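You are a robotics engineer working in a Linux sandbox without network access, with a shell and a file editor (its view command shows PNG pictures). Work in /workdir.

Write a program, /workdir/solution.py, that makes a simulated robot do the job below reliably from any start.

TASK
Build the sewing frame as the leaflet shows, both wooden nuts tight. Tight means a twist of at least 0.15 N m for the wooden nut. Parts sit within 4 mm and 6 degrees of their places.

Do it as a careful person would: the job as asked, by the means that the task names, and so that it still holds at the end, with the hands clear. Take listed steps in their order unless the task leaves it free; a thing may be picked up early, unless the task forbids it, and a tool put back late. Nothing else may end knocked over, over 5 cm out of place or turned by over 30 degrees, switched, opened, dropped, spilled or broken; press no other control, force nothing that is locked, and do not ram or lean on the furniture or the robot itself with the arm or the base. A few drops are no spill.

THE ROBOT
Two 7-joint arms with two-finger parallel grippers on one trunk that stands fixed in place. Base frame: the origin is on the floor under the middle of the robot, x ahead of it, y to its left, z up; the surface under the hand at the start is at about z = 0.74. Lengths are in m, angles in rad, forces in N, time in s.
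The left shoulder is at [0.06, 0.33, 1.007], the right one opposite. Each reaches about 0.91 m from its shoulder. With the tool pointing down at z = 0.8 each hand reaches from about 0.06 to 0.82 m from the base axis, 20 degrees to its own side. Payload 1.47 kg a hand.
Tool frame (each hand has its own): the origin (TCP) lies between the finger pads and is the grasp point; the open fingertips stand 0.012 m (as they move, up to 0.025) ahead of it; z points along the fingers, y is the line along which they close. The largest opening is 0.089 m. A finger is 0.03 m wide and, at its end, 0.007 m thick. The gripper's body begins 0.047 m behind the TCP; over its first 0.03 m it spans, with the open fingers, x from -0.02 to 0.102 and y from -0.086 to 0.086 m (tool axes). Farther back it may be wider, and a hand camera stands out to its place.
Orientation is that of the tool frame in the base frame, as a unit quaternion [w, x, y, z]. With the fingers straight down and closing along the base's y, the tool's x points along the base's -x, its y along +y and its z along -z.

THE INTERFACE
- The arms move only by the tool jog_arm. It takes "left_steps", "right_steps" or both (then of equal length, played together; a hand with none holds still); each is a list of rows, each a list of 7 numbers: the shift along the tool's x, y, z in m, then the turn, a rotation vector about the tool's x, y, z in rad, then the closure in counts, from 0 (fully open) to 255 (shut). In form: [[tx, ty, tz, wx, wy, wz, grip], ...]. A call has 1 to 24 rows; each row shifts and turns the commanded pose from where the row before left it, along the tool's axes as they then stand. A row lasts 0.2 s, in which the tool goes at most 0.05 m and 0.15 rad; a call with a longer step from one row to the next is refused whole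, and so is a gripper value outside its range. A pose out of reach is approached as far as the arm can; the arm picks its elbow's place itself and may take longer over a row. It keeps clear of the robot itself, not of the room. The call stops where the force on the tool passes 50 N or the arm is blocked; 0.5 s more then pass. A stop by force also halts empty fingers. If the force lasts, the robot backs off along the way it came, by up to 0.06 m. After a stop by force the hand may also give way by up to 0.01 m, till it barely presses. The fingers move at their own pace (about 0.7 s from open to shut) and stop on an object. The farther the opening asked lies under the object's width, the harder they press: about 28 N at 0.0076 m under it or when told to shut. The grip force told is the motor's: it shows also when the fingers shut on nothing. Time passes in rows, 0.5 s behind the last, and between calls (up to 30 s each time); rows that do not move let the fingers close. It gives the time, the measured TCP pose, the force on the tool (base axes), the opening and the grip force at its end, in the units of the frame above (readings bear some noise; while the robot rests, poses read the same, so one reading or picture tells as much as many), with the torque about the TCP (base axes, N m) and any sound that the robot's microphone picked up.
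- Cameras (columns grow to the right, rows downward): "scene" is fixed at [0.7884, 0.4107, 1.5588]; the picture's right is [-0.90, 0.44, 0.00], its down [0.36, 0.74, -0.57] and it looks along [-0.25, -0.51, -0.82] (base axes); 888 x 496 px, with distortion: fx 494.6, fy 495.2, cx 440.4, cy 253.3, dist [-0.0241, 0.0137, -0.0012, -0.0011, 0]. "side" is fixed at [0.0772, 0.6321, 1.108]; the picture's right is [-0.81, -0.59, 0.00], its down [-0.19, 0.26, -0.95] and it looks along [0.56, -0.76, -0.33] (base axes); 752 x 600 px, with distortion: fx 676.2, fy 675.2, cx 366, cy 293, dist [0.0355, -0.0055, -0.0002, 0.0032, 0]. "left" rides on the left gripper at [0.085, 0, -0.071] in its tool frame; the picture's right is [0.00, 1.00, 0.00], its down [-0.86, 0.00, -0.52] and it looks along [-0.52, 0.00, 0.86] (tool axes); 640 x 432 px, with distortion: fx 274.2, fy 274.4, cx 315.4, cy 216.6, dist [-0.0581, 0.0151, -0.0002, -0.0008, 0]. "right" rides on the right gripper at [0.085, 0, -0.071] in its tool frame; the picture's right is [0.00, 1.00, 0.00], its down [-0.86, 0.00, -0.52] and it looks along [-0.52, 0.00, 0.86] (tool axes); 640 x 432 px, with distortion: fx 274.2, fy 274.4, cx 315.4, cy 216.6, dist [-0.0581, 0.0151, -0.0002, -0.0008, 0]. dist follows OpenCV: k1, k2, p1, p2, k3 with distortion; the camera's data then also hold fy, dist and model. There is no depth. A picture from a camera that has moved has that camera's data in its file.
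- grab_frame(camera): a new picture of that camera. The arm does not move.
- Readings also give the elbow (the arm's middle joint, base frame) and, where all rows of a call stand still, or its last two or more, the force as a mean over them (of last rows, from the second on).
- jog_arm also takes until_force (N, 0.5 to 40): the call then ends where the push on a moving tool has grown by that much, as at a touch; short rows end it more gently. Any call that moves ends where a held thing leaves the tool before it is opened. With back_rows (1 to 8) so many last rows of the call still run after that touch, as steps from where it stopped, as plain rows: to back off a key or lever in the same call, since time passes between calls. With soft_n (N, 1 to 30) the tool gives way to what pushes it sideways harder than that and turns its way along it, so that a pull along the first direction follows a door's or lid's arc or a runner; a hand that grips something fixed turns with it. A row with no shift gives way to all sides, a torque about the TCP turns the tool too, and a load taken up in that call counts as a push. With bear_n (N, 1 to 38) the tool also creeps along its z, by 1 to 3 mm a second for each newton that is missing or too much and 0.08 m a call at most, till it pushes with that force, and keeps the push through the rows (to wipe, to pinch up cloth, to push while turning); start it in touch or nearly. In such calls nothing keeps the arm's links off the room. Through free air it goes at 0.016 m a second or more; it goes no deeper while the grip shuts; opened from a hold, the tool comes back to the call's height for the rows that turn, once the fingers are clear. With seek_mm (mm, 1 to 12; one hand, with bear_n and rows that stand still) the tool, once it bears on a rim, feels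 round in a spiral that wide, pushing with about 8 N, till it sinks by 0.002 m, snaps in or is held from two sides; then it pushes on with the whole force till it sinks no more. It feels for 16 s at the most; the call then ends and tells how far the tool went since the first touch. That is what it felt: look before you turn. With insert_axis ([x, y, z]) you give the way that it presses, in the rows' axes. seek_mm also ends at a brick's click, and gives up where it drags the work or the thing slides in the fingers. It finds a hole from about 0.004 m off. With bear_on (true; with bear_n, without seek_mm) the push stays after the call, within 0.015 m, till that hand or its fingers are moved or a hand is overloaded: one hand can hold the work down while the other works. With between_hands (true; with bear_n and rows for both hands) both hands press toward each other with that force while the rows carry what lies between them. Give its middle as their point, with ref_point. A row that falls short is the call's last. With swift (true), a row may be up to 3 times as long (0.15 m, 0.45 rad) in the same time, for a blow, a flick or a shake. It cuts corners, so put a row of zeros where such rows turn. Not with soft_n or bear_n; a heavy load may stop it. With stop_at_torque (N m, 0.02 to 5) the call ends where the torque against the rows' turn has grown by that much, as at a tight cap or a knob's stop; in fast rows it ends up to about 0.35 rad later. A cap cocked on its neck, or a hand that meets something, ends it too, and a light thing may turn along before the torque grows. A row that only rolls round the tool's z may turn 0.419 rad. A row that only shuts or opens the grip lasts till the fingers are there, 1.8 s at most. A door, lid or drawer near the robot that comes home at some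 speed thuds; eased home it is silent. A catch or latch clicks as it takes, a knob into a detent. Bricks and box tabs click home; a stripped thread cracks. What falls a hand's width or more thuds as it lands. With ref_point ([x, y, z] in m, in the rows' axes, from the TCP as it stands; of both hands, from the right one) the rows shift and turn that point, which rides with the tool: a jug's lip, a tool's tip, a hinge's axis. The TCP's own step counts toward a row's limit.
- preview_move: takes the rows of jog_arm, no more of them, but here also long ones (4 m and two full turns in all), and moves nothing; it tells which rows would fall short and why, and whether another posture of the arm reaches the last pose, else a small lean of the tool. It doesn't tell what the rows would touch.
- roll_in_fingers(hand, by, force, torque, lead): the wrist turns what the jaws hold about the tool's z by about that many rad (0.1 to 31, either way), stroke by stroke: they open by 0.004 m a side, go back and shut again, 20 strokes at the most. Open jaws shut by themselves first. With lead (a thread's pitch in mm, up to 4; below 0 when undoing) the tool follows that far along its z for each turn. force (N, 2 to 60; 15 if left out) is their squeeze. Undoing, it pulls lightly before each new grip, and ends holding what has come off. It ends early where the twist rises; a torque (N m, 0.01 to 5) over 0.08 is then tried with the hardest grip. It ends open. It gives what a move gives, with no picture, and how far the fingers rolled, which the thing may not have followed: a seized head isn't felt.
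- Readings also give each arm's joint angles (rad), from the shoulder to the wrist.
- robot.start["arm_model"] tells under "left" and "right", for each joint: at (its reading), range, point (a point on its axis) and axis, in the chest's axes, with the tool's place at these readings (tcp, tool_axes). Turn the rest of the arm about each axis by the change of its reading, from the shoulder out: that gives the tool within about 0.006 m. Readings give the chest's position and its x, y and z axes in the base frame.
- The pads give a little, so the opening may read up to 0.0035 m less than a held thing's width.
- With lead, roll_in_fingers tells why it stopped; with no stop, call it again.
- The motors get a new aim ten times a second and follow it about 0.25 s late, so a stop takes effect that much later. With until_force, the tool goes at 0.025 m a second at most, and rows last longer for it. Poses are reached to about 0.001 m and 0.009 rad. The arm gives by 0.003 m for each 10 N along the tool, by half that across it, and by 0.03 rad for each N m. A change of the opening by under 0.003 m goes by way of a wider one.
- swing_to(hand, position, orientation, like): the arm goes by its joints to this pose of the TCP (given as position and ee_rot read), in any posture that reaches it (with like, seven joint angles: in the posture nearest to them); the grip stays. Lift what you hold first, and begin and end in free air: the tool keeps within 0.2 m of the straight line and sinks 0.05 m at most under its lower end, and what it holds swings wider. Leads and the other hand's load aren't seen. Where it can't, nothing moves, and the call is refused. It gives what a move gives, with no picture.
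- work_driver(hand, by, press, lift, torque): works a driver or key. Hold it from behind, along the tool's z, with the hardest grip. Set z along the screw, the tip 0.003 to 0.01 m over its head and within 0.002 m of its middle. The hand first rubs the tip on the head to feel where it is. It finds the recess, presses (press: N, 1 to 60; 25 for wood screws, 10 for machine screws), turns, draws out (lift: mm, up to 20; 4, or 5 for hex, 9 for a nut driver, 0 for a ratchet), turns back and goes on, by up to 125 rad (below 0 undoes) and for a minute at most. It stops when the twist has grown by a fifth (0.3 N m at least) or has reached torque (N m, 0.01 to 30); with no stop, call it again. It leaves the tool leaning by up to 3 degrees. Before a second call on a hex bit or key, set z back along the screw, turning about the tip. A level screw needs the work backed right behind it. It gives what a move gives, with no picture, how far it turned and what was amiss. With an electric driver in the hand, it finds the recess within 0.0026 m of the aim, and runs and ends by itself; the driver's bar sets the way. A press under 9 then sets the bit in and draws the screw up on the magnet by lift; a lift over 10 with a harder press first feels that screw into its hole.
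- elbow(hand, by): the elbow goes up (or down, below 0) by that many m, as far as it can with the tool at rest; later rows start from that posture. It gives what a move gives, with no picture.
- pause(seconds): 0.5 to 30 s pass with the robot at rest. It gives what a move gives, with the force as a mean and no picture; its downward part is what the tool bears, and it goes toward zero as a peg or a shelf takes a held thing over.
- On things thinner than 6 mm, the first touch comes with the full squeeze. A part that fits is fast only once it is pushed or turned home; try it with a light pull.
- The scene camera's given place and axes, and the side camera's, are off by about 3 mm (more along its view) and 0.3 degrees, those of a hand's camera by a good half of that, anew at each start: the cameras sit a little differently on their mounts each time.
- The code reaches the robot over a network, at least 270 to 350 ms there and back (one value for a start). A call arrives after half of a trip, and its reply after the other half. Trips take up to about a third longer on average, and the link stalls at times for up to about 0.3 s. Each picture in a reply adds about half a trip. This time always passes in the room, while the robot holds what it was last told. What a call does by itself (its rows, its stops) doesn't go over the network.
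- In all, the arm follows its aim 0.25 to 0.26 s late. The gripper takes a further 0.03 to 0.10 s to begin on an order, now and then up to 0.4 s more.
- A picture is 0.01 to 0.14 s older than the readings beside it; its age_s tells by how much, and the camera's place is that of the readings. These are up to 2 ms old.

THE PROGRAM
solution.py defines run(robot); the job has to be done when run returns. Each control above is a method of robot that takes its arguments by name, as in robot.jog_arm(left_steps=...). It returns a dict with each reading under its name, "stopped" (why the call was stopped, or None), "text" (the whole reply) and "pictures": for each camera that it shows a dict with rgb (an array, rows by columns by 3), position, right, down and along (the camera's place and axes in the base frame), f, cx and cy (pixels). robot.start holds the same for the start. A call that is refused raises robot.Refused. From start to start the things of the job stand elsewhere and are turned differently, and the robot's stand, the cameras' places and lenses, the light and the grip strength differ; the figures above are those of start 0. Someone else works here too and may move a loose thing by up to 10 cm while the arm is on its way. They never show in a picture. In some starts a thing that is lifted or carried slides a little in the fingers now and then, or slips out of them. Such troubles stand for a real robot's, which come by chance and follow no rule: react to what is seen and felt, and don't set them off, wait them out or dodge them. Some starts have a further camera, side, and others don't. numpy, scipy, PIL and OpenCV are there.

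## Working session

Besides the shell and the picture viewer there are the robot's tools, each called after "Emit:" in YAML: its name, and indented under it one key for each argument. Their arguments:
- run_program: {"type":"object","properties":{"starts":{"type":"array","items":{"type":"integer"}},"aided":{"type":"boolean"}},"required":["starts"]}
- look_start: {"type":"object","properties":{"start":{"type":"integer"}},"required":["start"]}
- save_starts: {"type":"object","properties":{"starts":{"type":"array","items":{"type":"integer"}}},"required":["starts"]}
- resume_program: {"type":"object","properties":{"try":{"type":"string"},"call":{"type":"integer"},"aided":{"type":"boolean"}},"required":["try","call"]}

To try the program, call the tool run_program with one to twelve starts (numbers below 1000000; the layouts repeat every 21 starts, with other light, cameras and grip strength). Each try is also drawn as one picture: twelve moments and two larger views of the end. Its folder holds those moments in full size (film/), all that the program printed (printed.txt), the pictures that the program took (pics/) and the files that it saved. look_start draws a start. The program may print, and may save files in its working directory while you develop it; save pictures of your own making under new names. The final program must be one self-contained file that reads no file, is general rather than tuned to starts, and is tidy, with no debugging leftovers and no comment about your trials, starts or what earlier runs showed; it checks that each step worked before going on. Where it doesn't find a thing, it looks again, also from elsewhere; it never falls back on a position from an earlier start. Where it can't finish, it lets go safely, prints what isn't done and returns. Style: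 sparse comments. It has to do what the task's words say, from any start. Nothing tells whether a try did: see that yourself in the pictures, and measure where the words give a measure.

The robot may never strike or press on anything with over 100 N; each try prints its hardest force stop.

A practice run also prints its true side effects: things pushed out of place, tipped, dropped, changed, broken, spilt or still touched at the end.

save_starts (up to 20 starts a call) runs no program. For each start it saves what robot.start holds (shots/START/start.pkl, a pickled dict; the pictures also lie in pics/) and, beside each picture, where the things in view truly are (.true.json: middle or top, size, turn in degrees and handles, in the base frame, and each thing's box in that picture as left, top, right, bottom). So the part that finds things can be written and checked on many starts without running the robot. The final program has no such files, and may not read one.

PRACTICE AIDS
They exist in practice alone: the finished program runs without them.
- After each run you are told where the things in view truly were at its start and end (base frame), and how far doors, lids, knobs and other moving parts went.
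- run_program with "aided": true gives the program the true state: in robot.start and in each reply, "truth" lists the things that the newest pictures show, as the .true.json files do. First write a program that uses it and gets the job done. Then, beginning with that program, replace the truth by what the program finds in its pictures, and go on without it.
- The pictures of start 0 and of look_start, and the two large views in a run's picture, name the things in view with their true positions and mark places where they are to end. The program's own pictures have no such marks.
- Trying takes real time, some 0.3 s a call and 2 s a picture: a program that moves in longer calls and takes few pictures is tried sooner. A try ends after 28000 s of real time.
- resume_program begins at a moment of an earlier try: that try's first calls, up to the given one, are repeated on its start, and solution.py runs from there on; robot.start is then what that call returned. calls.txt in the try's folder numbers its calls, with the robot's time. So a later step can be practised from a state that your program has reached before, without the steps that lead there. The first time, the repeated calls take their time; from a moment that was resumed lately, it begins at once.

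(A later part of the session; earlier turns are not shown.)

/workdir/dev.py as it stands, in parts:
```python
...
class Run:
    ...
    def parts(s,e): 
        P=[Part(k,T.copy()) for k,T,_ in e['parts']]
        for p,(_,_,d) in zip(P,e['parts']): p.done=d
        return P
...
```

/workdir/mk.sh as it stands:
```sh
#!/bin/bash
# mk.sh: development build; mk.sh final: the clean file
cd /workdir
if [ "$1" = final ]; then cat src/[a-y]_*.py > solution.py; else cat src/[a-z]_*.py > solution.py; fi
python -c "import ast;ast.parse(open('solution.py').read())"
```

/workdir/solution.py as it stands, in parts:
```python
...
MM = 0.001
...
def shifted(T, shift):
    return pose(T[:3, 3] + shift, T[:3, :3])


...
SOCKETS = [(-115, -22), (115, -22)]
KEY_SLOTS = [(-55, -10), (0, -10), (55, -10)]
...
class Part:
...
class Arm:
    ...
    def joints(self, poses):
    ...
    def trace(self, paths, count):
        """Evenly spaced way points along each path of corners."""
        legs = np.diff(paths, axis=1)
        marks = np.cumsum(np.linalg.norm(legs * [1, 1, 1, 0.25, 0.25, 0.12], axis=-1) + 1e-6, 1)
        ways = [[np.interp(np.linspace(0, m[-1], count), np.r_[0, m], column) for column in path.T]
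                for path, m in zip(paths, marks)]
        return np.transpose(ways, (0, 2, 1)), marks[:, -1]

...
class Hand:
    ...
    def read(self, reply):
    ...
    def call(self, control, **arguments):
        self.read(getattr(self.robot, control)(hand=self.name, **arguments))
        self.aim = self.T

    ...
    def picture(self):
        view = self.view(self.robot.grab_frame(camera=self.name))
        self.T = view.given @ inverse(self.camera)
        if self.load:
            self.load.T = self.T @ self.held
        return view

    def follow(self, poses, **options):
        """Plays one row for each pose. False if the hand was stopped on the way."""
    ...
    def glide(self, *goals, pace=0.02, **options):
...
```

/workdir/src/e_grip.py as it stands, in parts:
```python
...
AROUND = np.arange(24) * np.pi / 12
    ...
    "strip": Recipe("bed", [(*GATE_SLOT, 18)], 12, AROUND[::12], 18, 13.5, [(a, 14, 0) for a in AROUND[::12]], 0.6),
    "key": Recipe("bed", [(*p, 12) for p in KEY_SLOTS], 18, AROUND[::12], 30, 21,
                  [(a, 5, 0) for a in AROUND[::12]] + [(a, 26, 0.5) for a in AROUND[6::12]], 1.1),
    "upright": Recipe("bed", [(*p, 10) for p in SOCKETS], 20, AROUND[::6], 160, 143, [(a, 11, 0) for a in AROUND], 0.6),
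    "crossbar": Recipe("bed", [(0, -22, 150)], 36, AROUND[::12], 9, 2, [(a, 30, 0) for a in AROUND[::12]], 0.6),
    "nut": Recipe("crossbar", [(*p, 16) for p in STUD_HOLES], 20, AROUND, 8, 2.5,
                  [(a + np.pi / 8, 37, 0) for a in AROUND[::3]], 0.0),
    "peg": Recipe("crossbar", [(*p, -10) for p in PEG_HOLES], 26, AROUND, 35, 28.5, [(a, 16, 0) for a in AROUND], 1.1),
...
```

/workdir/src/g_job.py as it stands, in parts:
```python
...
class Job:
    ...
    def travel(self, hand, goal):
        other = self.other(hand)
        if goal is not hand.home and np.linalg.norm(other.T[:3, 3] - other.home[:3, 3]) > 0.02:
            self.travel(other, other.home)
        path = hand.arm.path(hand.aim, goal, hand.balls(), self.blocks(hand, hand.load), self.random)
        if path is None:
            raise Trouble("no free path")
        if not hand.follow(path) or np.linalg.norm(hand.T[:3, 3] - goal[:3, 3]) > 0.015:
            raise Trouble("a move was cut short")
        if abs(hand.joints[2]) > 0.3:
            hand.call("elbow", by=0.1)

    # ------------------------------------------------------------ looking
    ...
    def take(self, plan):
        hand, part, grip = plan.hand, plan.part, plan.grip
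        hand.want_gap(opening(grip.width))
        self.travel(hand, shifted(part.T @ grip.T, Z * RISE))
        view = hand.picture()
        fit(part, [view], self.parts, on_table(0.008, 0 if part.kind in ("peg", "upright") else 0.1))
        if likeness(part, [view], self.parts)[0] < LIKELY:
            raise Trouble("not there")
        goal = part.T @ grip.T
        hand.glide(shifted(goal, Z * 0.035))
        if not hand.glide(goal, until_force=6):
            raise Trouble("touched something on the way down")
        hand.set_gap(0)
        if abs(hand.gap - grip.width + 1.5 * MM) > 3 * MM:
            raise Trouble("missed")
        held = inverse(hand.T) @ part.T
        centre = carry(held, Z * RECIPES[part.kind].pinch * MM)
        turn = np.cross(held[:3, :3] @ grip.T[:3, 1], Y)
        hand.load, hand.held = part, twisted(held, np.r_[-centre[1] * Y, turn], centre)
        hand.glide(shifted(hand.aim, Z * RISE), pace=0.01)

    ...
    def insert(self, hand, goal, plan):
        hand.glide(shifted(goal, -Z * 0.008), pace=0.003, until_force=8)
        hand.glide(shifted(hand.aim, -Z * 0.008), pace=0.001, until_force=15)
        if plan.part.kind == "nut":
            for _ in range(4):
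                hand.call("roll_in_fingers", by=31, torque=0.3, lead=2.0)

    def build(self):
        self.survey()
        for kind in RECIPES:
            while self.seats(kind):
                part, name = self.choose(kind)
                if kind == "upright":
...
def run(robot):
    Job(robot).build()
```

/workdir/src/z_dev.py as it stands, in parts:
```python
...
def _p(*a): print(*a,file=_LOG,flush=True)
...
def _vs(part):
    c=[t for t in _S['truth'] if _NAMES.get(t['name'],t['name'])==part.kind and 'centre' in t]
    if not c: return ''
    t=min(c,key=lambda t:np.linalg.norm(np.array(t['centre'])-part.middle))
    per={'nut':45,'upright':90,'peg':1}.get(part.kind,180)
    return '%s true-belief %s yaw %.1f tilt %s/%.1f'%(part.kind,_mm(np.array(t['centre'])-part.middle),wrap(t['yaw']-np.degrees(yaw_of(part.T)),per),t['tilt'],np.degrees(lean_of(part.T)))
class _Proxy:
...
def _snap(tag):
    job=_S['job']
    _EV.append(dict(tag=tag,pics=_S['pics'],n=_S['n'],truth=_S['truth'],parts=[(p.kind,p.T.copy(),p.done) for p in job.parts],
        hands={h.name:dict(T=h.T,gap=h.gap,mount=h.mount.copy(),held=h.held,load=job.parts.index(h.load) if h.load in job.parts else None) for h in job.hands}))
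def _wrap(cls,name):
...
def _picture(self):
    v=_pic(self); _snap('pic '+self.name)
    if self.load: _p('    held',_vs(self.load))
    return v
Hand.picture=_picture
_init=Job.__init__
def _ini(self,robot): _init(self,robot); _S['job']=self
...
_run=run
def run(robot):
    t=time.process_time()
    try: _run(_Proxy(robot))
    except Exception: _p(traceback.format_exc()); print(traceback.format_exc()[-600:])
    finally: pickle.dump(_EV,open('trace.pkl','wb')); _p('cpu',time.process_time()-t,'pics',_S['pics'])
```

```bash
cd /workdir && python - <<'E'
import re
p='src/e_grip.py'; s=open(p).read()
s=s.replace('''[(*p, 12) for p in KEY_SLOTS], 18, AROUND[::12], 30, 21,''','''[(*p, 14) for p in KEY_SLOTS], 16, AROUND[::12], 30, 20,''')
s=s.replace('''[(*p, 10) for p in SOCKETS], 20, AROUND[::6], 160, 143,''','''[(*p, 8) for p in SOCKETS], 22, AROUND[::6], 160, 144,''')
s=s.replace('''[(a + np.pi / 8, 37, 0) for a in AROUND[::3]]''','''[(a + np.pi / 8, 39.5, 0) for a in AROUND[::3]]''')
open(p,'w').write(s)
p='src/g_job.py'; s=open(p).read()
s=s.replace("abs(hand.gap - grip.width + 1.5 * MM) > 3 * MM","abs(hand.gap - grip.width) > 3 * MM")
s=s.replace('''        if abs(hand.joints[2]) > 0.3:
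            hand.call("elbow", by=0.1)
''','')
open(p,'w').write(s)
p='src/z_dev.py'; s=open(p).read()
s=s.replace("hands={h.name:dict(T=h.T,","filled=set(job.filled),side_wall=job.side_wall,hands={h.name:dict(aim=h.aim,closure=h.closure,camera=h.camera,T=h.T,")
s=s.replace("""    try: _run(_Proxy(robot))
""","""    pickle.dump({k:v for k,v in robot.start.items() if k not in('pictures','text')},open('start.pkl','wb'))
    try:
        if _RESUME: _resume(_Proxy(robot))
        else: _run(_Proxy(robot))
""")
s+='''
_RESUME=None
def _resume(robot):
    start,e=pickle.loads(__import__('base64').b64decode(_RESUME))
    _S['n']=e['n']; _S['truth']=e['truth']
    pic=dict(rgb=np.zeros((432,640,3),np.uint8),position=[0,0,2],right=X,down=-Y,along=-Z,f=274,cx=320,cy=216)
    robot.start={**start,**{k:v for k,v in robot.start.items() if k not in('arm_model','chest position','chest axes')},'pictures':{'left':pic,'right':pic}}
    job=Job(robot)
    for k,T,d in e['parts']:
        job.parts.append(Part(k,T)); job.parts[-1].done=d; job.parts[-1].merit=1
    job.filled=e['filled']; job.side_wall=e['side_wall']; job.surveyed=True
    for h in job.hands:
        H=e['hands'][h.name]; h.aim,h.closure,h.camera,h.held,h.T,h.gap=H['aim'],H['closure'],H['camera'],H['held'],H['T'],H['gap']; h.mount[:]=H['mount']
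        h.load=job.parts[H['load']] if H['load'] is not None else None
    experiment(job)
'''
open(p,'w').write(s)
E
cat > rs.py <<'E'
# rs.py RUN CALL exp.py : solution.py that resumes the job state of RUN at CALL and runs experiment(job)
import sys,glob,pickle,base64,subprocess
d=glob.glob(f'/workdir/runs/{sys.argv[1]}*')[0]; n=int(sys.argv[2])
e=[e for e in pickle.load(open(d+'/trace.pkl','rb')) if e['n']==n][-1]
st=pickle.load(open(d+'/start.pkl','rb')); st.pop('truth',None)
subprocess.run(['./mk.sh'])
open('solution.py','a').write(open(sys.argv[3]).read()+'\n_RESUME=%r\n'%base64.b64encode(pickle.dumps((st,e))))
print(d,e['tag'])
E
python - <<'E'
p='/workdir/src/g_job.py'; s=open(p).read()
s=s.replace('''        hand.glide(shifted(goal, -Z * 0.008), pace=0.003, until_force=8)
        hand.glide(shifted(hand.aim, -Z * 0.008), pace=0.001, until_force=15)
        if plan.part.kind == "nut":
            for _ in range(4):
                hand.call("roll_in_fingers", by=31, torque=0.3, lead=2.0)
''','''        hand.glide(shifted(goal, -Z * 0.008), pace=0.003, until_force=8)
        if plan.part.kind == "nut":
            hand.picture()
            for _ in range(4):
                hand.call("roll_in_fingers", by=12.5, torque=0.25, lead=2.0)
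                hand.load = None
                hand.picture()
        elif hand.T[2, 3] - goal[2, 3] > 2 * MM:
            hand.follow([hand.aim] * 2, bear_n=15, seek_mm=5, insert_axis=(-hand.aim[2, :3]).tolist())
            hand.aim = hand.T
''')
open(p,'w').write(s)
p='/workdir/src/z_dev.py'; s=open(p).read()
s=s.replace("""    if self.load: _p('    held',_vs(self.load))
""","""    if self.load: _p('    held',_vs(self.load))
    for t in _S['truth']:
        if t['name']=='wooden nut' and t.get('centre',[0,0,0])[2]>0.85: _p('    nut',t['centre'],t['yaw'],t['tilt'])
""")
open(p,'w').write(s)
E
./mk.sh
```

```text
(no output)
```

Emit:
run_program:
  starts: [16,2]
  aided: true

```text
start 16: the program ran to its end; ended at 246 s after 116 calls; force stops 0; side effects: none; picture: runs/010_start16/film.png
truly, at the start (base frame, m): frame bed middle [0.603, -0.005, 0.755], turned -89.0 degrees; upright middle [0.707, 0.266, 0.828], turned -140.0 degrees; upright middle [0.63, 0.249, 0.828], turned 94.0 degrees; crossbar middle [0.485, -0.04, 0.748], turned -93.0 degrees; gate strip middle [0.417, -0.073, 0.751], turned -88.0 degrees; sewing key middle [0.435, -0.236, 0.777], turned -91.0 degrees; cord peg middle [0.732, -0.061, 0.763], turned 21.0 degrees; sewing key middle [0.479, -0.236, 0.777], turned -91.0 degrees; cord peg middle [0.73, -0.157, 0.763], turned -128.0 degrees; sewing key middle [0.523, -0.237, 0.777], turned -91.0 degrees; cord peg middle [0.725, 0.046, 0.763], turned -175.0 degrees; wooden nut middle [0.433, 0.154, 0.747], turned -9.0 degrees; wooden nut middle [0.501, 0.184, 0.747], turned -137.0 degrees; peg block middle [0.545, -0.237, 0.757], turned -91.0 degrees; upright block middle [0.645, 0.185, 0.755], turned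 -90.0 degrees; miniature book middle [0.585, 0.315, 0.749], turned -87.0 degrees
truly, at the end (base frame, m): frame bed middle [0.603, -0.005, 0.755], turned -89.0 degrees; upright middle [0.583, -0.12, 0.836], turned -178.0 degrees; upright middle [0.579, 0.11, 0.836], turned 93.0 degrees; crossbar middle [0.582, -0.006, 0.898], turned -89.0 degrees; gate strip middle [0.558, -0.005, 0.769], turned -89.0 degrees; sewing key middle [0.593, 0.05, 0.773], turned -89.0 degrees; cord peg middle [0.732, -0.061, 0.763], turned 21.0 degrees; sewing key middle [0.593, -0.005, 0.773], turned -89.0 degrees; cord peg middle [0.73, -0.157, 0.763], turned -128.0 degrees; sewing key middle [0.594, -0.06, 0.773], turned -89.0 degrees; cord peg middle [0.725, 0.046, 0.763], turned -175.0 degrees; wooden nut middle [0.45, 0.079, 0.747], turned -3.0 degrees; wooden nut middle [0.501, 0.184, 0.747], turned -137.0 degrees; upright block middle [0.645, 0.185, 0.755], turned -90.0 degrees; miniature book middle [0.585, 0.315, 0.749], turned -87.0 degrees; brown mailer right inner wall middle [0.535, 0.419, 0.741], turned to -0.0 degrees (shut 90.0, open 0.0)
truly, parts that move: brown mailer right front ear turns from 90 (shut) to 0 (open) degrees: -0 at the start, -0 to -0 on the way, -0 at the end; brown mailer right inner wall turns from 90 (shut) to 0 (open) degrees: -0 at the start, -0 to -0 on the way, -0 at the end; cover of the sketches book turns from 0 (shut) to 178 (open) degrees: -0 at the start, -0 to -0 on the way, -0 at the end; cover of the day book book turns from 0 (shut) to 178 (open) degrees: -0 at the start, -0 to -0 on the way, -0 at the end
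Traceback (most recent call last):
  File "solution.py", line 1211, in run
    else: _run(_Proxy(robot))
          ~~~~^^^^^^^^^^^^^^^
  File "solution.py", line 1134, in run
    Job(robot).build()
    ~~~~~~~~~~~~~~~~^^
  File "solution.py", line 1128, in build
    self.take(plan)
    ~~~~~~~~~^^^^^^
  File "solution.py", line 1179, in f
    try: r=g(self,*a,**k)
           ~^^^^^^^^^^^^^
  File "solution.py", line 1079, in take
    raise Trouble("not there")
<run_path>.Trouble: not there

start 2: the program ran to its end; ended at 326 s after 121 calls; force stops 0; side effects: none; picture: runs/010_start2/film.png
truly, at the start (base frame, m): frame bed middle [0.424, -0.024, 0.755], turned -88.0 degrees; upright middle [0.54, 0.049, 0.828], turned -9.0 degrees; upright middle [0.555, 0.301, 0.828], turned -103.0 degrees; crossbar middle [0.308, 0.004, 0.748], turned -89.0 degrees; gate strip middle [0.224, 0.072, 0.751], turned -80.0 degrees; sewing key middle [0.247, -0.267, 0.777], turned -86.0 degrees; cord peg middle [0.616, -0.316, 0.763], turned -75.0 degrees; sewing key middle [0.291, -0.264, 0.777], turned -86.0 degrees; cord peg middle [0.32, -0.164, 0.763], turned -98.0 degrees; sewing key middle [0.334, -0.261, 0.777], turned -86.0 degrees; cord peg middle [0.242, -0.145, 0.763], turned 143.0 degrees; wooden nut middle [0.286, 0.272, 0.747], turned 164.0 degrees; wooden nut middle [0.302, 0.183, 0.747], turned -75.0 degrees; upright block middle [0.445, 0.185, 0.755], turned -90.0 degrees; peg block middle [0.356, -0.26, 0.757], turned -86.0 degrees; frame leaflet middle [0.685, -0.018, 0.873], turned -90.0 degrees
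truly, at the end (base frame, m): frame bed middle [0.424, -0.033, 0.755], turned -88.0 degrees; upright middle [0.388, -0.222, 0.787], turned -14.0 degrees; upright middle [0.399, -0.011, 0.784], turned -175.0 degrees; crossbar middle [0.292, -0.025, 0.748], turned -89.0 degrees; gate strip middle [0.379, -0.034, 0.769], turned -88.0 degrees; sewing key middle [0.417, -0.087, 0.776], turned -95.0 degrees; cord peg middle [0.616, -0.316, 0.763], turned -75.0 degrees; sewing key middle [0.414, -0.032, 0.776], turned -87.0 degrees; cord peg middle [0.232, -0.196, 0.748], turned -71.0 degrees; sewing key middle [0.411, 0.022, 0.773], turned -87.0 degrees; cord peg middle [0.242, -0.145, 0.763], turned 143.0 degrees; wooden nut middle [0.286, 0.272, 0.747], turned 164.0 degrees; wooden nut middle [0.302, 0.183, 0.747], turned -75.0 degrees; upright block middle [0.445, 0.185, 0.755], turned -90.0 degrees; frame leaflet middle [0.685, -0.018, 0.873], turned -90.0 degrees; peg block middle [0.356, -0.26, 0.757], turned -86.0 degrees
truly, parts that move: brown mailer right inner wall turns from 90 (shut) to 0 (open) degrees: -0 at the start, -0 to -0 on the way, -0 at the end; cover of the sketches book turns from 0 (shut) to 178 (open) degrees: -0 at the start, -0 to -0 on the way, -0 at the end; brown mailer right lid wing turns from 90 (shut) to 0 (open) degrees: 0 at the start, 0 to 0 on the way, 0 at the end
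Traceback (most recent call last):
  File "solution.py", line 1211, in run
    else: _run(_Proxy(robot))
          ~~~~^^^^^^^^^^^^^^^
  File "solution.py", line 1134, in run
    Job(robot).build()
    ~~~~~~~~~~~~~~~~^^
  File "solution.py", line 1128, in build
    self.take(plan)
    ~~~~~~~~~^^^^^^
  File "solution.py", line 1179, in f
    try: r=g(self,*a,**k)
           ~^^^^^^^^^^^^^
  File "solution.py", line 1073, in take
    hand, part, grip = plan.hand, plan.part, plan.grip
                       ^^^^^^^^^
AttributeError: 'NoneType' object has no attribute 'hand'
```

```bash
cd /workdir && cut -c1-230 runs/010_start2/log.txt | sed -n '18,400p' | grep -v "^    mount" | awk '/^> take/{f=1} f' | head -190
```

```text
> take strip[225.0 72.9 751.0] right cost 0.4 lean 0 w 14
  #16 t56 jog_ r n24  [224.7 75.2 831.9] F[-0.2, 0.0, -0.4] M[-0.02, -0.03, -0.04] w27.8 q3 0.69 q7 -0.5 
  #17 pic7 right
    fit 1.00 moved [-0.6 0.1 0.0] [ 0.   0.  -0.4] strip true-belief [-0.5 -1.0 0.0] yaw 0.4 tilt 0/0.0
  #18 t57 jog_ r n1  [224.4 74.2 813.7] F[0.3, 0.3, -0.4] M[0.0, 0.0, 0.03] w27.8 q3 0.73 q7 -0.4 
  #19 t60 jog_ r n2 {'until_force': 6} [225.1 72.8 778.3] F[0.2, -0.2, -0.3] M[0.02, -0.02, 0.0] w27.8 q3 0.66 q7 -0.3 
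  #20 t61 jog_ r n1  [225.2 72.6 778.6] F[-0.1, -0.5, -0.2] M[0.0, 0.03, 0.01] w14.1 q3 0.67 q7 -0.3 
  #21 t63 jog_ r n6  [224.5 72.7 827.7] F[0.1, 0.3, -0.5] M[-0.01, -0.03, -0.02] w14.1 q3 0.75 q7 -0.4 
< take strip true-belief [0.6 -1.0 -0.1] yaw 0.4 tilt 1/0.5 
> put strip[224.4 73.0 800.1] right cost 0.4 lean 0 w 14
  #22 t65 jog_ r n6  [380.0 -26.4 847.1] F[0.7, 1.0, -0.1] M[-0.02, -0.06, 0.02] w14.1 q3 0.58 q7 -0.8 
  #23 pic8 right
    held strip true-belief [0.8 -1.4 0.5] yaw -0.1 tilt 0/0.2
    fit 0.99 moved [-0.4 0.4 0.0] [0. 0. 0.] bed true-belief [-0.4 -1.2 0.0] yaw 0.0 tilt 0/0.0
  #24 t67 jog_ r n2  [378.0 -26.7 813.8] F[-0.2, 0.8, -0.7] M[0.02, 0.0, -0.01] w14.1 q3 0.56 q7 -0.7 
> insert strip[378.0 -26.2 786.2] right cost 0.4 lean 0 w 14
  #25 t69 jog_ r n9 {'until_force': 8} [379.4 -25.2 796.5] F[-2.6, -0.4, 0.5] M[-0.06, 0.05, -0.02] w14.1 q3 0.54 q7 -0.7 stopped in row 9 (right hand): the force on the tool changed by as much as was asked; the commanded pose now
< insert strip true-belief [-0.4 -0.3 0.1] yaw 0.1 tilt 0/0.1 
  #26 t70 jog_ r n1  [379.4 -25.1 796.5] F[-0.3, 0.3, -0.3] M[0.0, 0.02, -0.01] w27.8 q3 0.54 q7 -0.7 
  #27 t72 jog_ r n4  [380.1 -25.2 847.4] F[-0.1, -1.2, 0.7] M[0.0, -0.01, 0.01] w27.8 q3 0.58 q7 -0.8 
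  #28 pic9 right
< put strip true-belief [0.6 -0.3 0.1] yaw 0.1 tilt 0/0.1 
> take key[334.9 -260.8 777.0] right cost 2.3 lean -10 w 5
  #29 t76 jog_ r n8  [333.2 -257.1 853.8] F[-0.7, 0.2, 0.3] M[0.02, 0.02, 0.02] w18.6 q3 0.32 q7 -1.2 
  #30 pic10 right
    fit 0.99 moved [-0.4 0.5 0.0] [0.  0.  1.6] key true-belief [-0.5 -0.8 0.0] yaw 0.3 tilt 0/0.0
  #31 t78 jog_ r n1  [333.4 -257.7 839.8] F[-0.5, 0.3, -0.9] M[-0.01, 0.01, 0.04] w18.6 q3 0.33 q7 -1.2 
  #32 t81 jog_ r n2 {'until_force': 6} [333.9 -257.7 807.3] F[-0.6, -0.1, -0.6] M[0.0, 0.03, 0.03] w18.6 q3 0.35 q7 -1.2 
  #33 t82 jog_ r n1  [333.7 -257.7 807.1] F[0.1, 0.1, 0.3] M[0.01, 0.03, 0.01] w4.7 q3 0.35 q7 -1.2 
  #34 t84 jog_ r n6  [334.2 -257.9 856.0] F[-0.2, -0.5, -0.4] M[0.0, 0.0, 0.0] w4.7 q3 0.30 q7 -1.3 
< take key true-belief [0.6 -0.6 0.1] yaw 0.3 tilt 0/0.1 
> put key[334.4 -260.4 825.9] right cost 2.3 lean -10 w 5
  #35 t87 jog_ r n10  [415.1 34.2 852.1] F[-0.2, -1.1, -0.8] M[0.0, -0.01, -0.01] w4.7 q3 0.60 q7 -0.5 
  #36 pic11 right
    held key true-belief [1.2 -1.4 -3.9] yaw -0.2 tilt 0/0.2
    fit 0.99 moved [-0.1 -0.3 0.0] [ 0.  0. -0.] bed true-belief [-0.3 -0.9 0.0] yaw 0.1 tilt 0/0.0
  #37 t89 jog_ r n2  [414.5 34.2 823.6] F[-1.0, 0.2, -0.2] M[-0.02, -0.01, 0.0] w4.7 q3 0.58 q7 -0.5 
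> insert key[414.6 31.6 793.5] right cost 2.3 lean -10 w 5
  #38 t91 jog_ r n10 {'until_force': 8} [412.8 34.7 807.0] F[-0.7, 0.0, 0.6] M[-0.04, 0.04, 0.02] w4.7 q3 0.56 q7 -0.4 stopped in row 9 (right hand): the force on the tool changed by as much as was asked; the commanded pose now li
  #39 t109 jog_ r n2 {'bear_n': 15, 'seek_mm': 5, 'insert_axis': [0.17743387546575198, -0.0001718623382670481, 0.984132709699531]} [409.7 24.3 806.5] F[5.6, 8.1, 7.0] M[0.21, -0.18, 0.09] w5.3 q3 0.56 q7 -0.4 the right tool went s
< insert key true-belief [0.7 -1.2 -3.4] yaw 0.4 tilt 2/1.3 
  #40 t110 jog_ r n1  [409.7 24.3 806.5] F[0.6, -0.6, 0.3] M[-0.02, -0.02, -0.02] w18.8 q3 0.56 q7 -0.4 
  #41 t112 jog_ r n4  [405.4 18.0 848.6] F[-0.2, -0.4, -0.6] M[0.0, 0.01, 0.04] w18.8 q3 0.60 q7 -0.5 
  #42 pic12 right
< put key true-belief [1.7 -1.2 -3.4] yaw 0.4 tilt 0/1.3 
> take key[247.3 -266.4 777.0] right cost 2.6 lean -20 w 26
  #43 t116 jog_ r n15  [257.0 -265.9 859.0] F[0.4, 0.0, 1.2] M[0.0, 0.0, 0.02] w40.2 q3 0.33 q7 0.0 
  #44 pic13 right
    fit 0.97 moved [-0.0 0.2 0.0] [0.  0.  0.5] key true-belief [-0.3 -0.8 0.0] yaw 0.3 tilt 0/0.0
  #45 t118 jog_ r n1  [253.0 -266.5 842.2] F[-0.1, 0.1, 1.0] M[0.02, 0.0, -0.01] w40.2 q3 0.33 q7 0.0 
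  #46 t120 jog_ r n2 {'until_force': 6} [253.2 -266.1 807.9] F[-0.2, -0.4, -0.2] M[-0.01, 0.0, 0.02] w40.2 q3 0.35 q7 0.0 
  #47 t122 jog_ r n1  [253.4 -266.0 807.9] F[-0.5, 0.7, 0.4] M[-0.01, -0.01, -0.02] w25.9 q3 0.35 q7 0.0 
  #48 t124 jog_ r n6  [251.6 -265.7 856.7] F[-0.1, -0.2, -0.2] M[0.04, 0.01, 0.0] w25.9 q3 0.34 q7 0.0 
< take key true-belief [-0.5 -0.0 0.2] yaw -0.6 tilt 0/0.2 
> put key[245.5 -266.0 825.8] right cost 2.6 lean -20 w 26
  #49 t126 jog_ r n9  [422.8 -77.7 851.1] F[0.2, -0.4, -0.5] M[-0.01, 0.0, -0.01] w25.9 q3 0.52 q7 0.5 
  #50 pic14 right
    held key true-belief [-0.5 -0.9 0.3] yaw -0.2 tilt 0/0.1
    fit 0.59 moved [-1.6 3.0 0.0] [0.  0.  0.4] bed true-belief [1.3 -12.9 0.0] yaw -0.3 tilt 0/0.0
  #51 t128 jog_ r n2  [420.6 -75.1 822.7] F[0.4, 0.1, -0.8] M[0.0, 0.05, 0.01] w25.9 q3 0.51 q7 0.5 
> insert key[414.5 -75.3 791.8] right cost 2.6 lean -20 w 26
  #52 t130 jog_ r n10 {'until_force': 8} [420.8 -74.8 819.9] F[-1.0, 0.5, 1.3] M[-0.03, 0.01, 0.01] w25.9 q3 0.50 q7 0.5 stopped in row 4 (right hand): the force on the tool changed by as much as was asked; the commanded pose now 
  #53 t147 jog_ r n2 {'bear_n': 15, 'seek_mm': 5, 'insert_axis': [0.34292922467000037, 0.0003604090642879655, 0.9393611749335494]} [426.4 -77.4 819.4] F[-3.0, 3.5, 6.6] M[0.14, 0.19, -0.02] w25.9 q3 0.49 q7 0.5 the right tool went
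< insert key true-belief [-1.1 0.4 0.5] yaw -0.4 tilt 3/0.5 
  #54 t149 jog_ r n1  [426.4 -77.5 819.5] F[-0.8, 0.1, 0.0] M[0.0, -0.01, -0.02] w39.9 q3 0.49 q7 0.5 
  #55 t150 jog_ r n4  [427.3 -80.4 865.8] F[0.3, 0.4, -0.4] M[0.0, -0.01, 0.01] w39.9 q3 0.50 q7 0.5 
  #56 pic15 right
< put key true-belief [-3.1 -9.6 -12.5] yaw -2.4 tilt 57/0.5 
> take key[291.0 -263.7 777.0] right cost 3.9 lean -20 w 5
  #57 t155 jog_ r n16  [291.7 -256.4 856.0] F[-0.5, 0.1, -0.9] M[-0.03, 0.01, 0.01] w18.9 q3 0.41 q7 -1.0 
  #58 pic16 right
    fit 0.99 moved [-0.2 0.8 0.0] [0.  0.  1.4] key true-belief [0.1 -1.1 0.0] yaw 0.2 tilt 0/0.0
  #59 t157 jog_ r n1  [290.7 -256.3 840.8] F[1.1, 0.9, 0.1] M[-0.01, 0.02, 0.0] w18.9 q3 0.41 q7 -1.0 
  #60 t159 jog_ r n2 {'until_force': 6} [290.9 -255.2 805.3] F[-0.2, 0.0, -0.3] M[-0.01, -0.01, 0.01] w18.9 q3 0.46 q7 -0.9 
  #61 t160 jog_ r n1  [290.7 -255.4 805.1] F[-0.5, -0.4, 0.6] M[-0.02, -0.01, -0.05] w4.7 q3 0.46 q7 -0.9 
  #62 t162 jog_ r n6  [291.0 -256.1 855.9] F[0.0, 0.3, -0.3] M[0.01, -0.02, 0.0] w4.7 q3 0.42 q7 -1.1 
< take key true-belief [-0.4 -1.5 0.2] yaw 0.3 tilt 0/0.3 
> put key[291.4 -263.5 827.8] right cost 3.9 lean -20 w 5
  #63 t165 jog_ r n10  [411.8 -11.7 852.2] F[0.6, -0.4, -0.7] M[0.01, -0.01, 0.0] w4.7 q3 0.62 q7 -0.5 
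  #64 pic17 right
    held key true-belief [0.2 -1.1 0.5] yaw -0.2 tilt 0/0.5
    fit 0.81 moved [0.8 -0.1 0.0] [0.  0.  0.1] bed true-belief [0.5 -12.8 0.0] yaw -0.4 tilt 0/0.0
  #65 t167 jog_ r n2  [413.3 -12.0 821.3] F[0.1, 0.5, 0.0] M[0.02, -0.03, -0.04] w4.7 q3 0.59 q7 -0.4 
> insert key[413.8 -19.6 793.2] right cost 3.9 lean -20 w 5
  #66 t168 jog_ r n10 {'until_force': 8} [412.8 -12.3 817.2] F[0.0, 0.5, 0.4] M[-0.02, 0.04, 0.01] w4.7 q3 0.59 q7 -0.4 stopped in row 4 (right hand): the force on the tool changed by as much as was asked; the commanded pose now l
  #67 t186 jog_ r n2 {'bear_n': 15, 'seek_mm': 5, 'insert_axis': [0.3385913374914761, -0.0004039491024131203, 0.9409334423862594]} [416.0 -11.8 816.8] F[-3.5, 2.7, 7.9] M[0.12, 0.22, -0.03] w5.5 q3 0.58 q7 -0.4 the right tool went
< insert key true-belief [-0.1 -1.0 0.4] yaw -0.3 tilt 1/0.6 
  #68 t187 jog_ r n1  [416.0 -12.0 816.8] F[-0.5, 1.1, 0.3] M[0.03, -0.02, -0.01] w18.7 q3 0.58 q7 -0.4 
  #69 t189 jog_ r n4  [418.0 -15.8 861.7] F[-0.5, -0.1, -0.9] M[-0.03, 0.0, 0.01] w18.7 q3 0.60 q7 -0.5 
  #70 pic18 right
< put key true-belief [-2.1 -13.0 -12.6] yaw 1.7 tilt 57/0.6 
> study upright[540.2 48.9 828.0] 
  #71 t194 jog_ r n18  [327.2 -319.9 1109.2] F[0.8, -0.2, -0.5] M[-0.02, -0.01, -0.01] w18.7 q3 0.12 q7 -0.1 
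  #72 t200 jog_ l n24  [512.1 3.6 1026.5] F[0.0, 0.3, 0.0] M[-0.02, 0.0, -0.02] w88.7 q3 0.53 q7 -1.1 
  #73 t202 jog_ l n5  [511.1 4.4 855.8] F[-0.4, 0.0, 0.5] M[0.02, 0.02, 0.03] w88.7 q3 0.47 q7 -0.8 
  #74 pic19 left
    fit 0.70 moved [-0.1 1.1 -0.0] [ 0.   0.  -2.1] upright true-belief [-0.1 -1.0 0.0] yaw -0.1 tilt 0/0.0
    fit 0.65 moved [0.0 -0.1 0.0] [ 0.   0.  -1.3] 
< study upright true-belief [-0.1 -0.9 0.0] yaw 1.2 tilt 0/0.0 
> take upright[540.1 49.9 828.0] right cost 0.4 lean 0 w 11
  #75 t208 jog_ l n24  [372.1 245.7 1109.2] F[0.4, -0.6, 0.6] M[0.0, -0.01, 0.0] w88.7 q3 0.21 q7 -0.2 
  #76 t210 jog_ l n5  [330.4 319.3 1109.5] F[-0.3, -0.6, 0.4] M[-0.02, -0.03, 0.01] w88.7 q3 0.07 q7 -0.0 
  #77 t214 jog_ r n18  [539.9 51.5 959.7] F[0.3, 1.0, -0.5] M[0.0, 0.0, -0.01] w24.7 q3 0.50 q7 -0.6 
  #78 pic20 right
    fit 0.79 moved [-0.0 -0.9 0.0] [0. 0. 0.] upright true-belief [-0.1 0.1 0.0] yaw 1.2 tilt 0/0.0
  #79 t216 jog_ r n1  [538.8 48.9 945.1] F[0.3, 0.0, 0.0] M[-0.04, 0.0, -0.03] w24.7 q3 0.50 q7 -0.6 
  #80 t218 jog_ r n2 {'until_force': 6} [539.2 49.0 908.4] F[0.4, 0.2, -0.3] M[0.01, 0.01, -0.02] w24.7 q3 0.48 q7 -0.6 
  #81 t220 jog_ r n1  [539.4 48.8 908.8] F[0.4, -0.7, 0.0] M[0.02, -0.01, 0.0] w11.7 q3 0.48 q7 -0.6 
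  #82 t222 jog_ r n6  [539.8 49.3 959.5] F[0.9, 0.3, 0.3] M[-0.01, 0.0, 0.03] w11.7 q3 0.49 q7 -0.6 
< take upright true-belief [0.1 0.4 -8.7] yaw 4.2 tilt 1/0.0 
> put upright[539.9 49.6 878.7] right cost 0.4 lean 0 w 11
  #83 t225 jog_ r n11  [406.5 -136.9 966.6] F[0.7, -0.4, -0.3] M[0.0, 0.01, 0.0] w11.7 q3 0.42 q7 -1.2 
  #84 pic21 right
    held upright true-belief [0.8 -0.1 -8.5] yaw 4.8 tilt 0/0.4
    fit 0.77 moved [0.2 -1.0 0.0] [ 0.   0.  -0.1] bed true-belief [0.3 -11.8 0.0] yaw -0.3 tilt 0/0.0
  #85 t226 jog_ r n2  [406.0 -136.7 947.4] F[-1.4, -1.1, 7.3] M[-0.13, 0.14, 0.02] w11.7 q3 0.43 q7 -1.2 
> insert upright[406.4 -136.4 866.6] right cost 0.4 lean 0 w 11
  #86 t228 jog_ r n13 {'until_force': 8} [406.7 -136.1 946.7] F[-0.7, -0.5, -0.8] M[-0.03, 0.04, -0.05] w11.7 q3 0.43 q7 -1.2 stopped in row 3 (right hand): the force on the tool changed by as much as was asked; the commanded pose
  #87 t245 jog_ r n2 {'bear_n': 15, 'seek_mm': 5, 'insert_axis': [0.001497857703518167, -0.004213599708027739, 0.9999900009499103]} [404.5 -141.0 945.2] F[1.5, -0.2, 7.8] M[-0.11, -0.2, 0.02] w11.2 q3 0.41 q7 -1.2 the right tool w
< insert upright true-belief [0.1 0.5 -6.4] yaw 16.8 tilt 2/1.0 
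  #88 t247 jog_ r n1  [404.3 -140.9 945.3] F[-0.3, -0.7, 0.7] M[-0.03, 0.02, 0.02] w24.9 q3 0.41 q7 -1.2 
  #89 t248 jog_ r n4  [403.6 -140.6 990.4] F[-0.2, -0.5, 0.0] M[0.02, 0.02, 0.0] w24.9 q3 0.38 q7 -1.2 
  #90 pic22 right
< put upright true-belief [2.1 2.5 -6.4] yaw 16.8 tilt 0/1.0 
> study upright[555.7 300.7 828.0] 
  #91 t253 jog_ r n14  [329.0 -320.6 1111.1] F[-0.4, 0.7, -1.0] M[0.02, 0.01, 0.0] w24.9 q3 0.23 q7 -0.2 
  #92 t259 jog_ l n24  [559.1 351.6 854.6] F[-0.5, -0.6, 0.0] M[-0.01, 0.0, 0.02] w88.7 q3 -0.01 q7 0.9 
  #93 pic23 left
    fit 0.74 moved [0.1 -1.5 0.0] [0.  0.  1.9] upright true-belief [-0.8 1.8 0.0] yaw -2.1 tilt 0/0.0
    fit 0.73 moved [0.1 0.2 0.0] [0.  0.  0.3] 
< study upright true-belief [-0.9 1.6 0.0] yaw -2.4 tilt 0/0.0 
> take upright[555.9 299.4 828.0] left cost 0.4 lean 0 w 11
  #94 t263 jog_ l n15  [557.2 299.1 959.3] F[-0.6, 0.3, -0.3] M[-0.02, -0.01, -0.03] w24.7 q3 0.10 q7 0.7 
  #95 pic24 left
    fit 0.79 moved [-0.8 0.4 0.0] [0. 0. 0.] upright true-belief [-0.1 1.2 0.0] yaw -2.4 tilt 0/0.0
  #96 t265 jog_ l n1  [556.2 299.3 943.8] F[-0.6, 0.3, -0.2] M[0.02, 0.0, 0.0] w24.7 q3 0.10 q7 0.7 
  #97 t267 jog_ l n2 {'until_force': 6} [555.1 299.7 908.0] F[-0.1, -0.8, -0.2] M[-0.01, -0.03, 0.04] w24.7 q3 0.10 q7 0.7 
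  #98 t268 jog_ l n1  [555.2 299.8 908.5] F[0.2, 0.5, 0.3] M[-0.02, 0.04, 0.01] w11.1 q3 0.10 q7 0.7 
  #99 t270 jog_ l n6  [555.7 300.7 959.0] F[-0.2, 0.1, -0.4] M[0.0, -0.05, 0.01] w11.1 q3 0.10 q7 0.7 
< take upright true-belief [0.4 0.2 -0.5] yaw -2.3 tilt 0/0.1 
> put upright[555.6 300.8 878.5] left cost 0.4 lean 0 w 11
  #100 t273 jog_ l n10  [397.1 93.5 967.5] F[-0.8, 0.4, -0.6] M[-0.04, 0.01, 0.01] w11.1 q3 0.39 q7 1.4 
  #101 pic25 left
    held upright true-belief [-0.8 0.7 0.4] yaw -1.6 tilt 0/0.0
    fit 0.78 moved [0.5 -5.2 0.0] [ 0.   0.  -0.1] bed true-belief [-0.2 -6.6 0.0] yaw -0.3 tilt 0/0.0
  #102 t275 jog_ l n2  [397.6 87.9 943.5] F[-0.4, 0.2, -0.2] M[0.0, 0.02, -0.01] w11.1 q3 0.41 q7 1.4 
> insert upright[397.4 87.8 863.0] left cost 0.4 lean 0 w 11
  #103 t277 jog_ l n12 {'until_force': 8} [397.8 87.2 938.4] F[-1.0, -0.8, 0.6] M[0.04, -0.03, -0.04] w11.1 q3 0.41 q7 1.4 stopped in row 5 (left hand): the force on the tool changed by as much as was asked; the commanded pose now
  #104 t294 jog_ l n2 {'bear_n': 15, 'seek_mm': 5, 'insert_axis': [0.0018291914973581679, 0.0008076430217843713, 0.9999980008836096]} [396.3 81.8 937.4] F[0.2, 1.9, 8.5] M[0.16, 0.07, 0.01] w11.1 q3 0.42 q7 1.4 the left tool went 
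< insert upright true-belief [1.2 2.0 1.1] yaw 2.6 tilt 2/0.4 
  #105 t296 jog_ l n1  [396.2 82.1 937.4] F[-0.1, -0.1, -0.8] M[-0.01, 0.0, 0.04] w25.3 q3 0.42 q7 1.4 
  #106 t297 jog_ l n4  [394.6 83.2 982.9] F[-0.3, 0.1, 0.2] M[-0.03, -0.03, 0.01] w25.3 q3 0.41 q7 1.4 
  #107 pic26 left
< put upright true-belief [3.2 -94.0 -72.9] yaw 2.6 tilt 90/0.4 
> take crossbar[308.3 4.4 748.0] right cost 3.2 lean 0 w 30
  #108 t301 jog_ l n12  [329.6 319.0 1108.6] F[0.1, 0.4, 0.7] M[-0.02, 0.02, 0.0] w25.3 q3 -0.12 q7 0.1 
  #109 t306 jog_ r n20  [307.9 4.6 818.2] F[-0.3, 0.2, -1.1] M[0.01, -0.01, 0.01] w43.9 q3 0.82 q7 -0.5 
  #110 pic27 right
    fit 0.99 moved [-0.5 0.3 0.0] [ 0.  0. -0.] crossbar true-belief [0.2 -0.7 0.0] yaw 0.3 tilt 0/0.0
  #111 t308 jog_ r n1  [307.9 4.1 802.8] F[0.2, -0.1, 0.5] M[-0.01, 0.01, -0.01] w43.9 q3 0.79 q7 -0.5 
  #112 t310 jog_ r n2 {'until_force': 6} [307.6 3.8 767.7] F[-0.6, -0.1, 0.0] M[-0.01, 0.02, 0.0] w43.9 q3 0.70 q7 -0.4 
  #113 t312 jog_ r n1  [307.7 4.3 767.9] F[-0.2, 0.3, 0.1] M[-0.03, 0.0, 0.01] w30.2 q3 0.70 q7 -0.4 
  #114 t314 jog_ r n6  [307.6 5.1 818.1] F[0.3, -0.1, 0.4] M[0.04, 0.02, -0.01] w30.2 q3 0.82 q7 -0.6 
< take crossbar true-belief [-0.6 -0.5 -0.2] yaw 0.2 tilt 0/0.1 
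> put crossbar[307.6 5.5 798.2] right cost 3.2 lean 0 w 30
  #115 t317 jog_ r n13  [402.4 -27.6 969.0] F[-0.1, -0.6, 1.1] M[-0.26, -0.02, -0.01] w30.2 q3 0.72 q7 -0.9 
  #116 pic28 right
    held crossbar true-belief [1.0 -1.3 0.2] yaw -0.1 tilt 3/0.4
    fit 0.96 moved [-0.5 -1.4 0.0] [ 0.  0. -0.] bed true-belief [0.4 -5.2 0.0] yaw -0.3 tilt 0/0.0
  #117 t319 jog_ r n1  [402.5 -28.5 959.6] F[-0.4, -0.3, 2.4] M[-0.26, -0.02, -0.04] w30.2 q3 0.71 q7 -0.9 
> insert crossbar[402.5 -28.2 939.7] right cost 3.2 lean 0 w 30
  #118 t323 jog_ r n17 {'until_force': 8} [401.4 -29.1 908.6] F[0.1, 0.3, -1.1] M[0.0, 0.03, 0.0] w30.2 q3 0.72 q7 -0.9 
< insert crossbar true-belief [-0.4 0.6 0.3] yaw -0.1 tilt 23/0.1 
  #119 t324 jog_ r n1  [401.4 -29.1 908.6] F[0.2, -0.1, -0.2] M[0.02, 0.01, 0.01] w43.7 q3 0.72 q7 -0.9 
  #120 t326 jog_ r n4  [401.9 -28.8 959.8] F[-0.4, -0.4, -0.3] M[0.01, -0.03, -0.05] w43.7 q3 0.70 q7 -0.9 
  #121 pic29 right
< put crossbar true-belief [-109.4 3.6 -140.7] yaw -1.1 tilt 0/0.1 
> take  
Traceback (most recent call last):
  File "solution.py", line 1211, in run
    else: _run(_Proxy(robot))
          ~~~~^^^^^^^^^^^^^^^
  File "solution.py", line 1134, in run
    Job(robot).build()
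    ~~~~~~~~~~~~~~~~^^
  File "solution.py", line 1128, in build
    self.take(plan)
    ~~~~~~~~~^^^^^^
  File "solution.py", line 1179, in f
    try: r=g(self,*a,**k)
```

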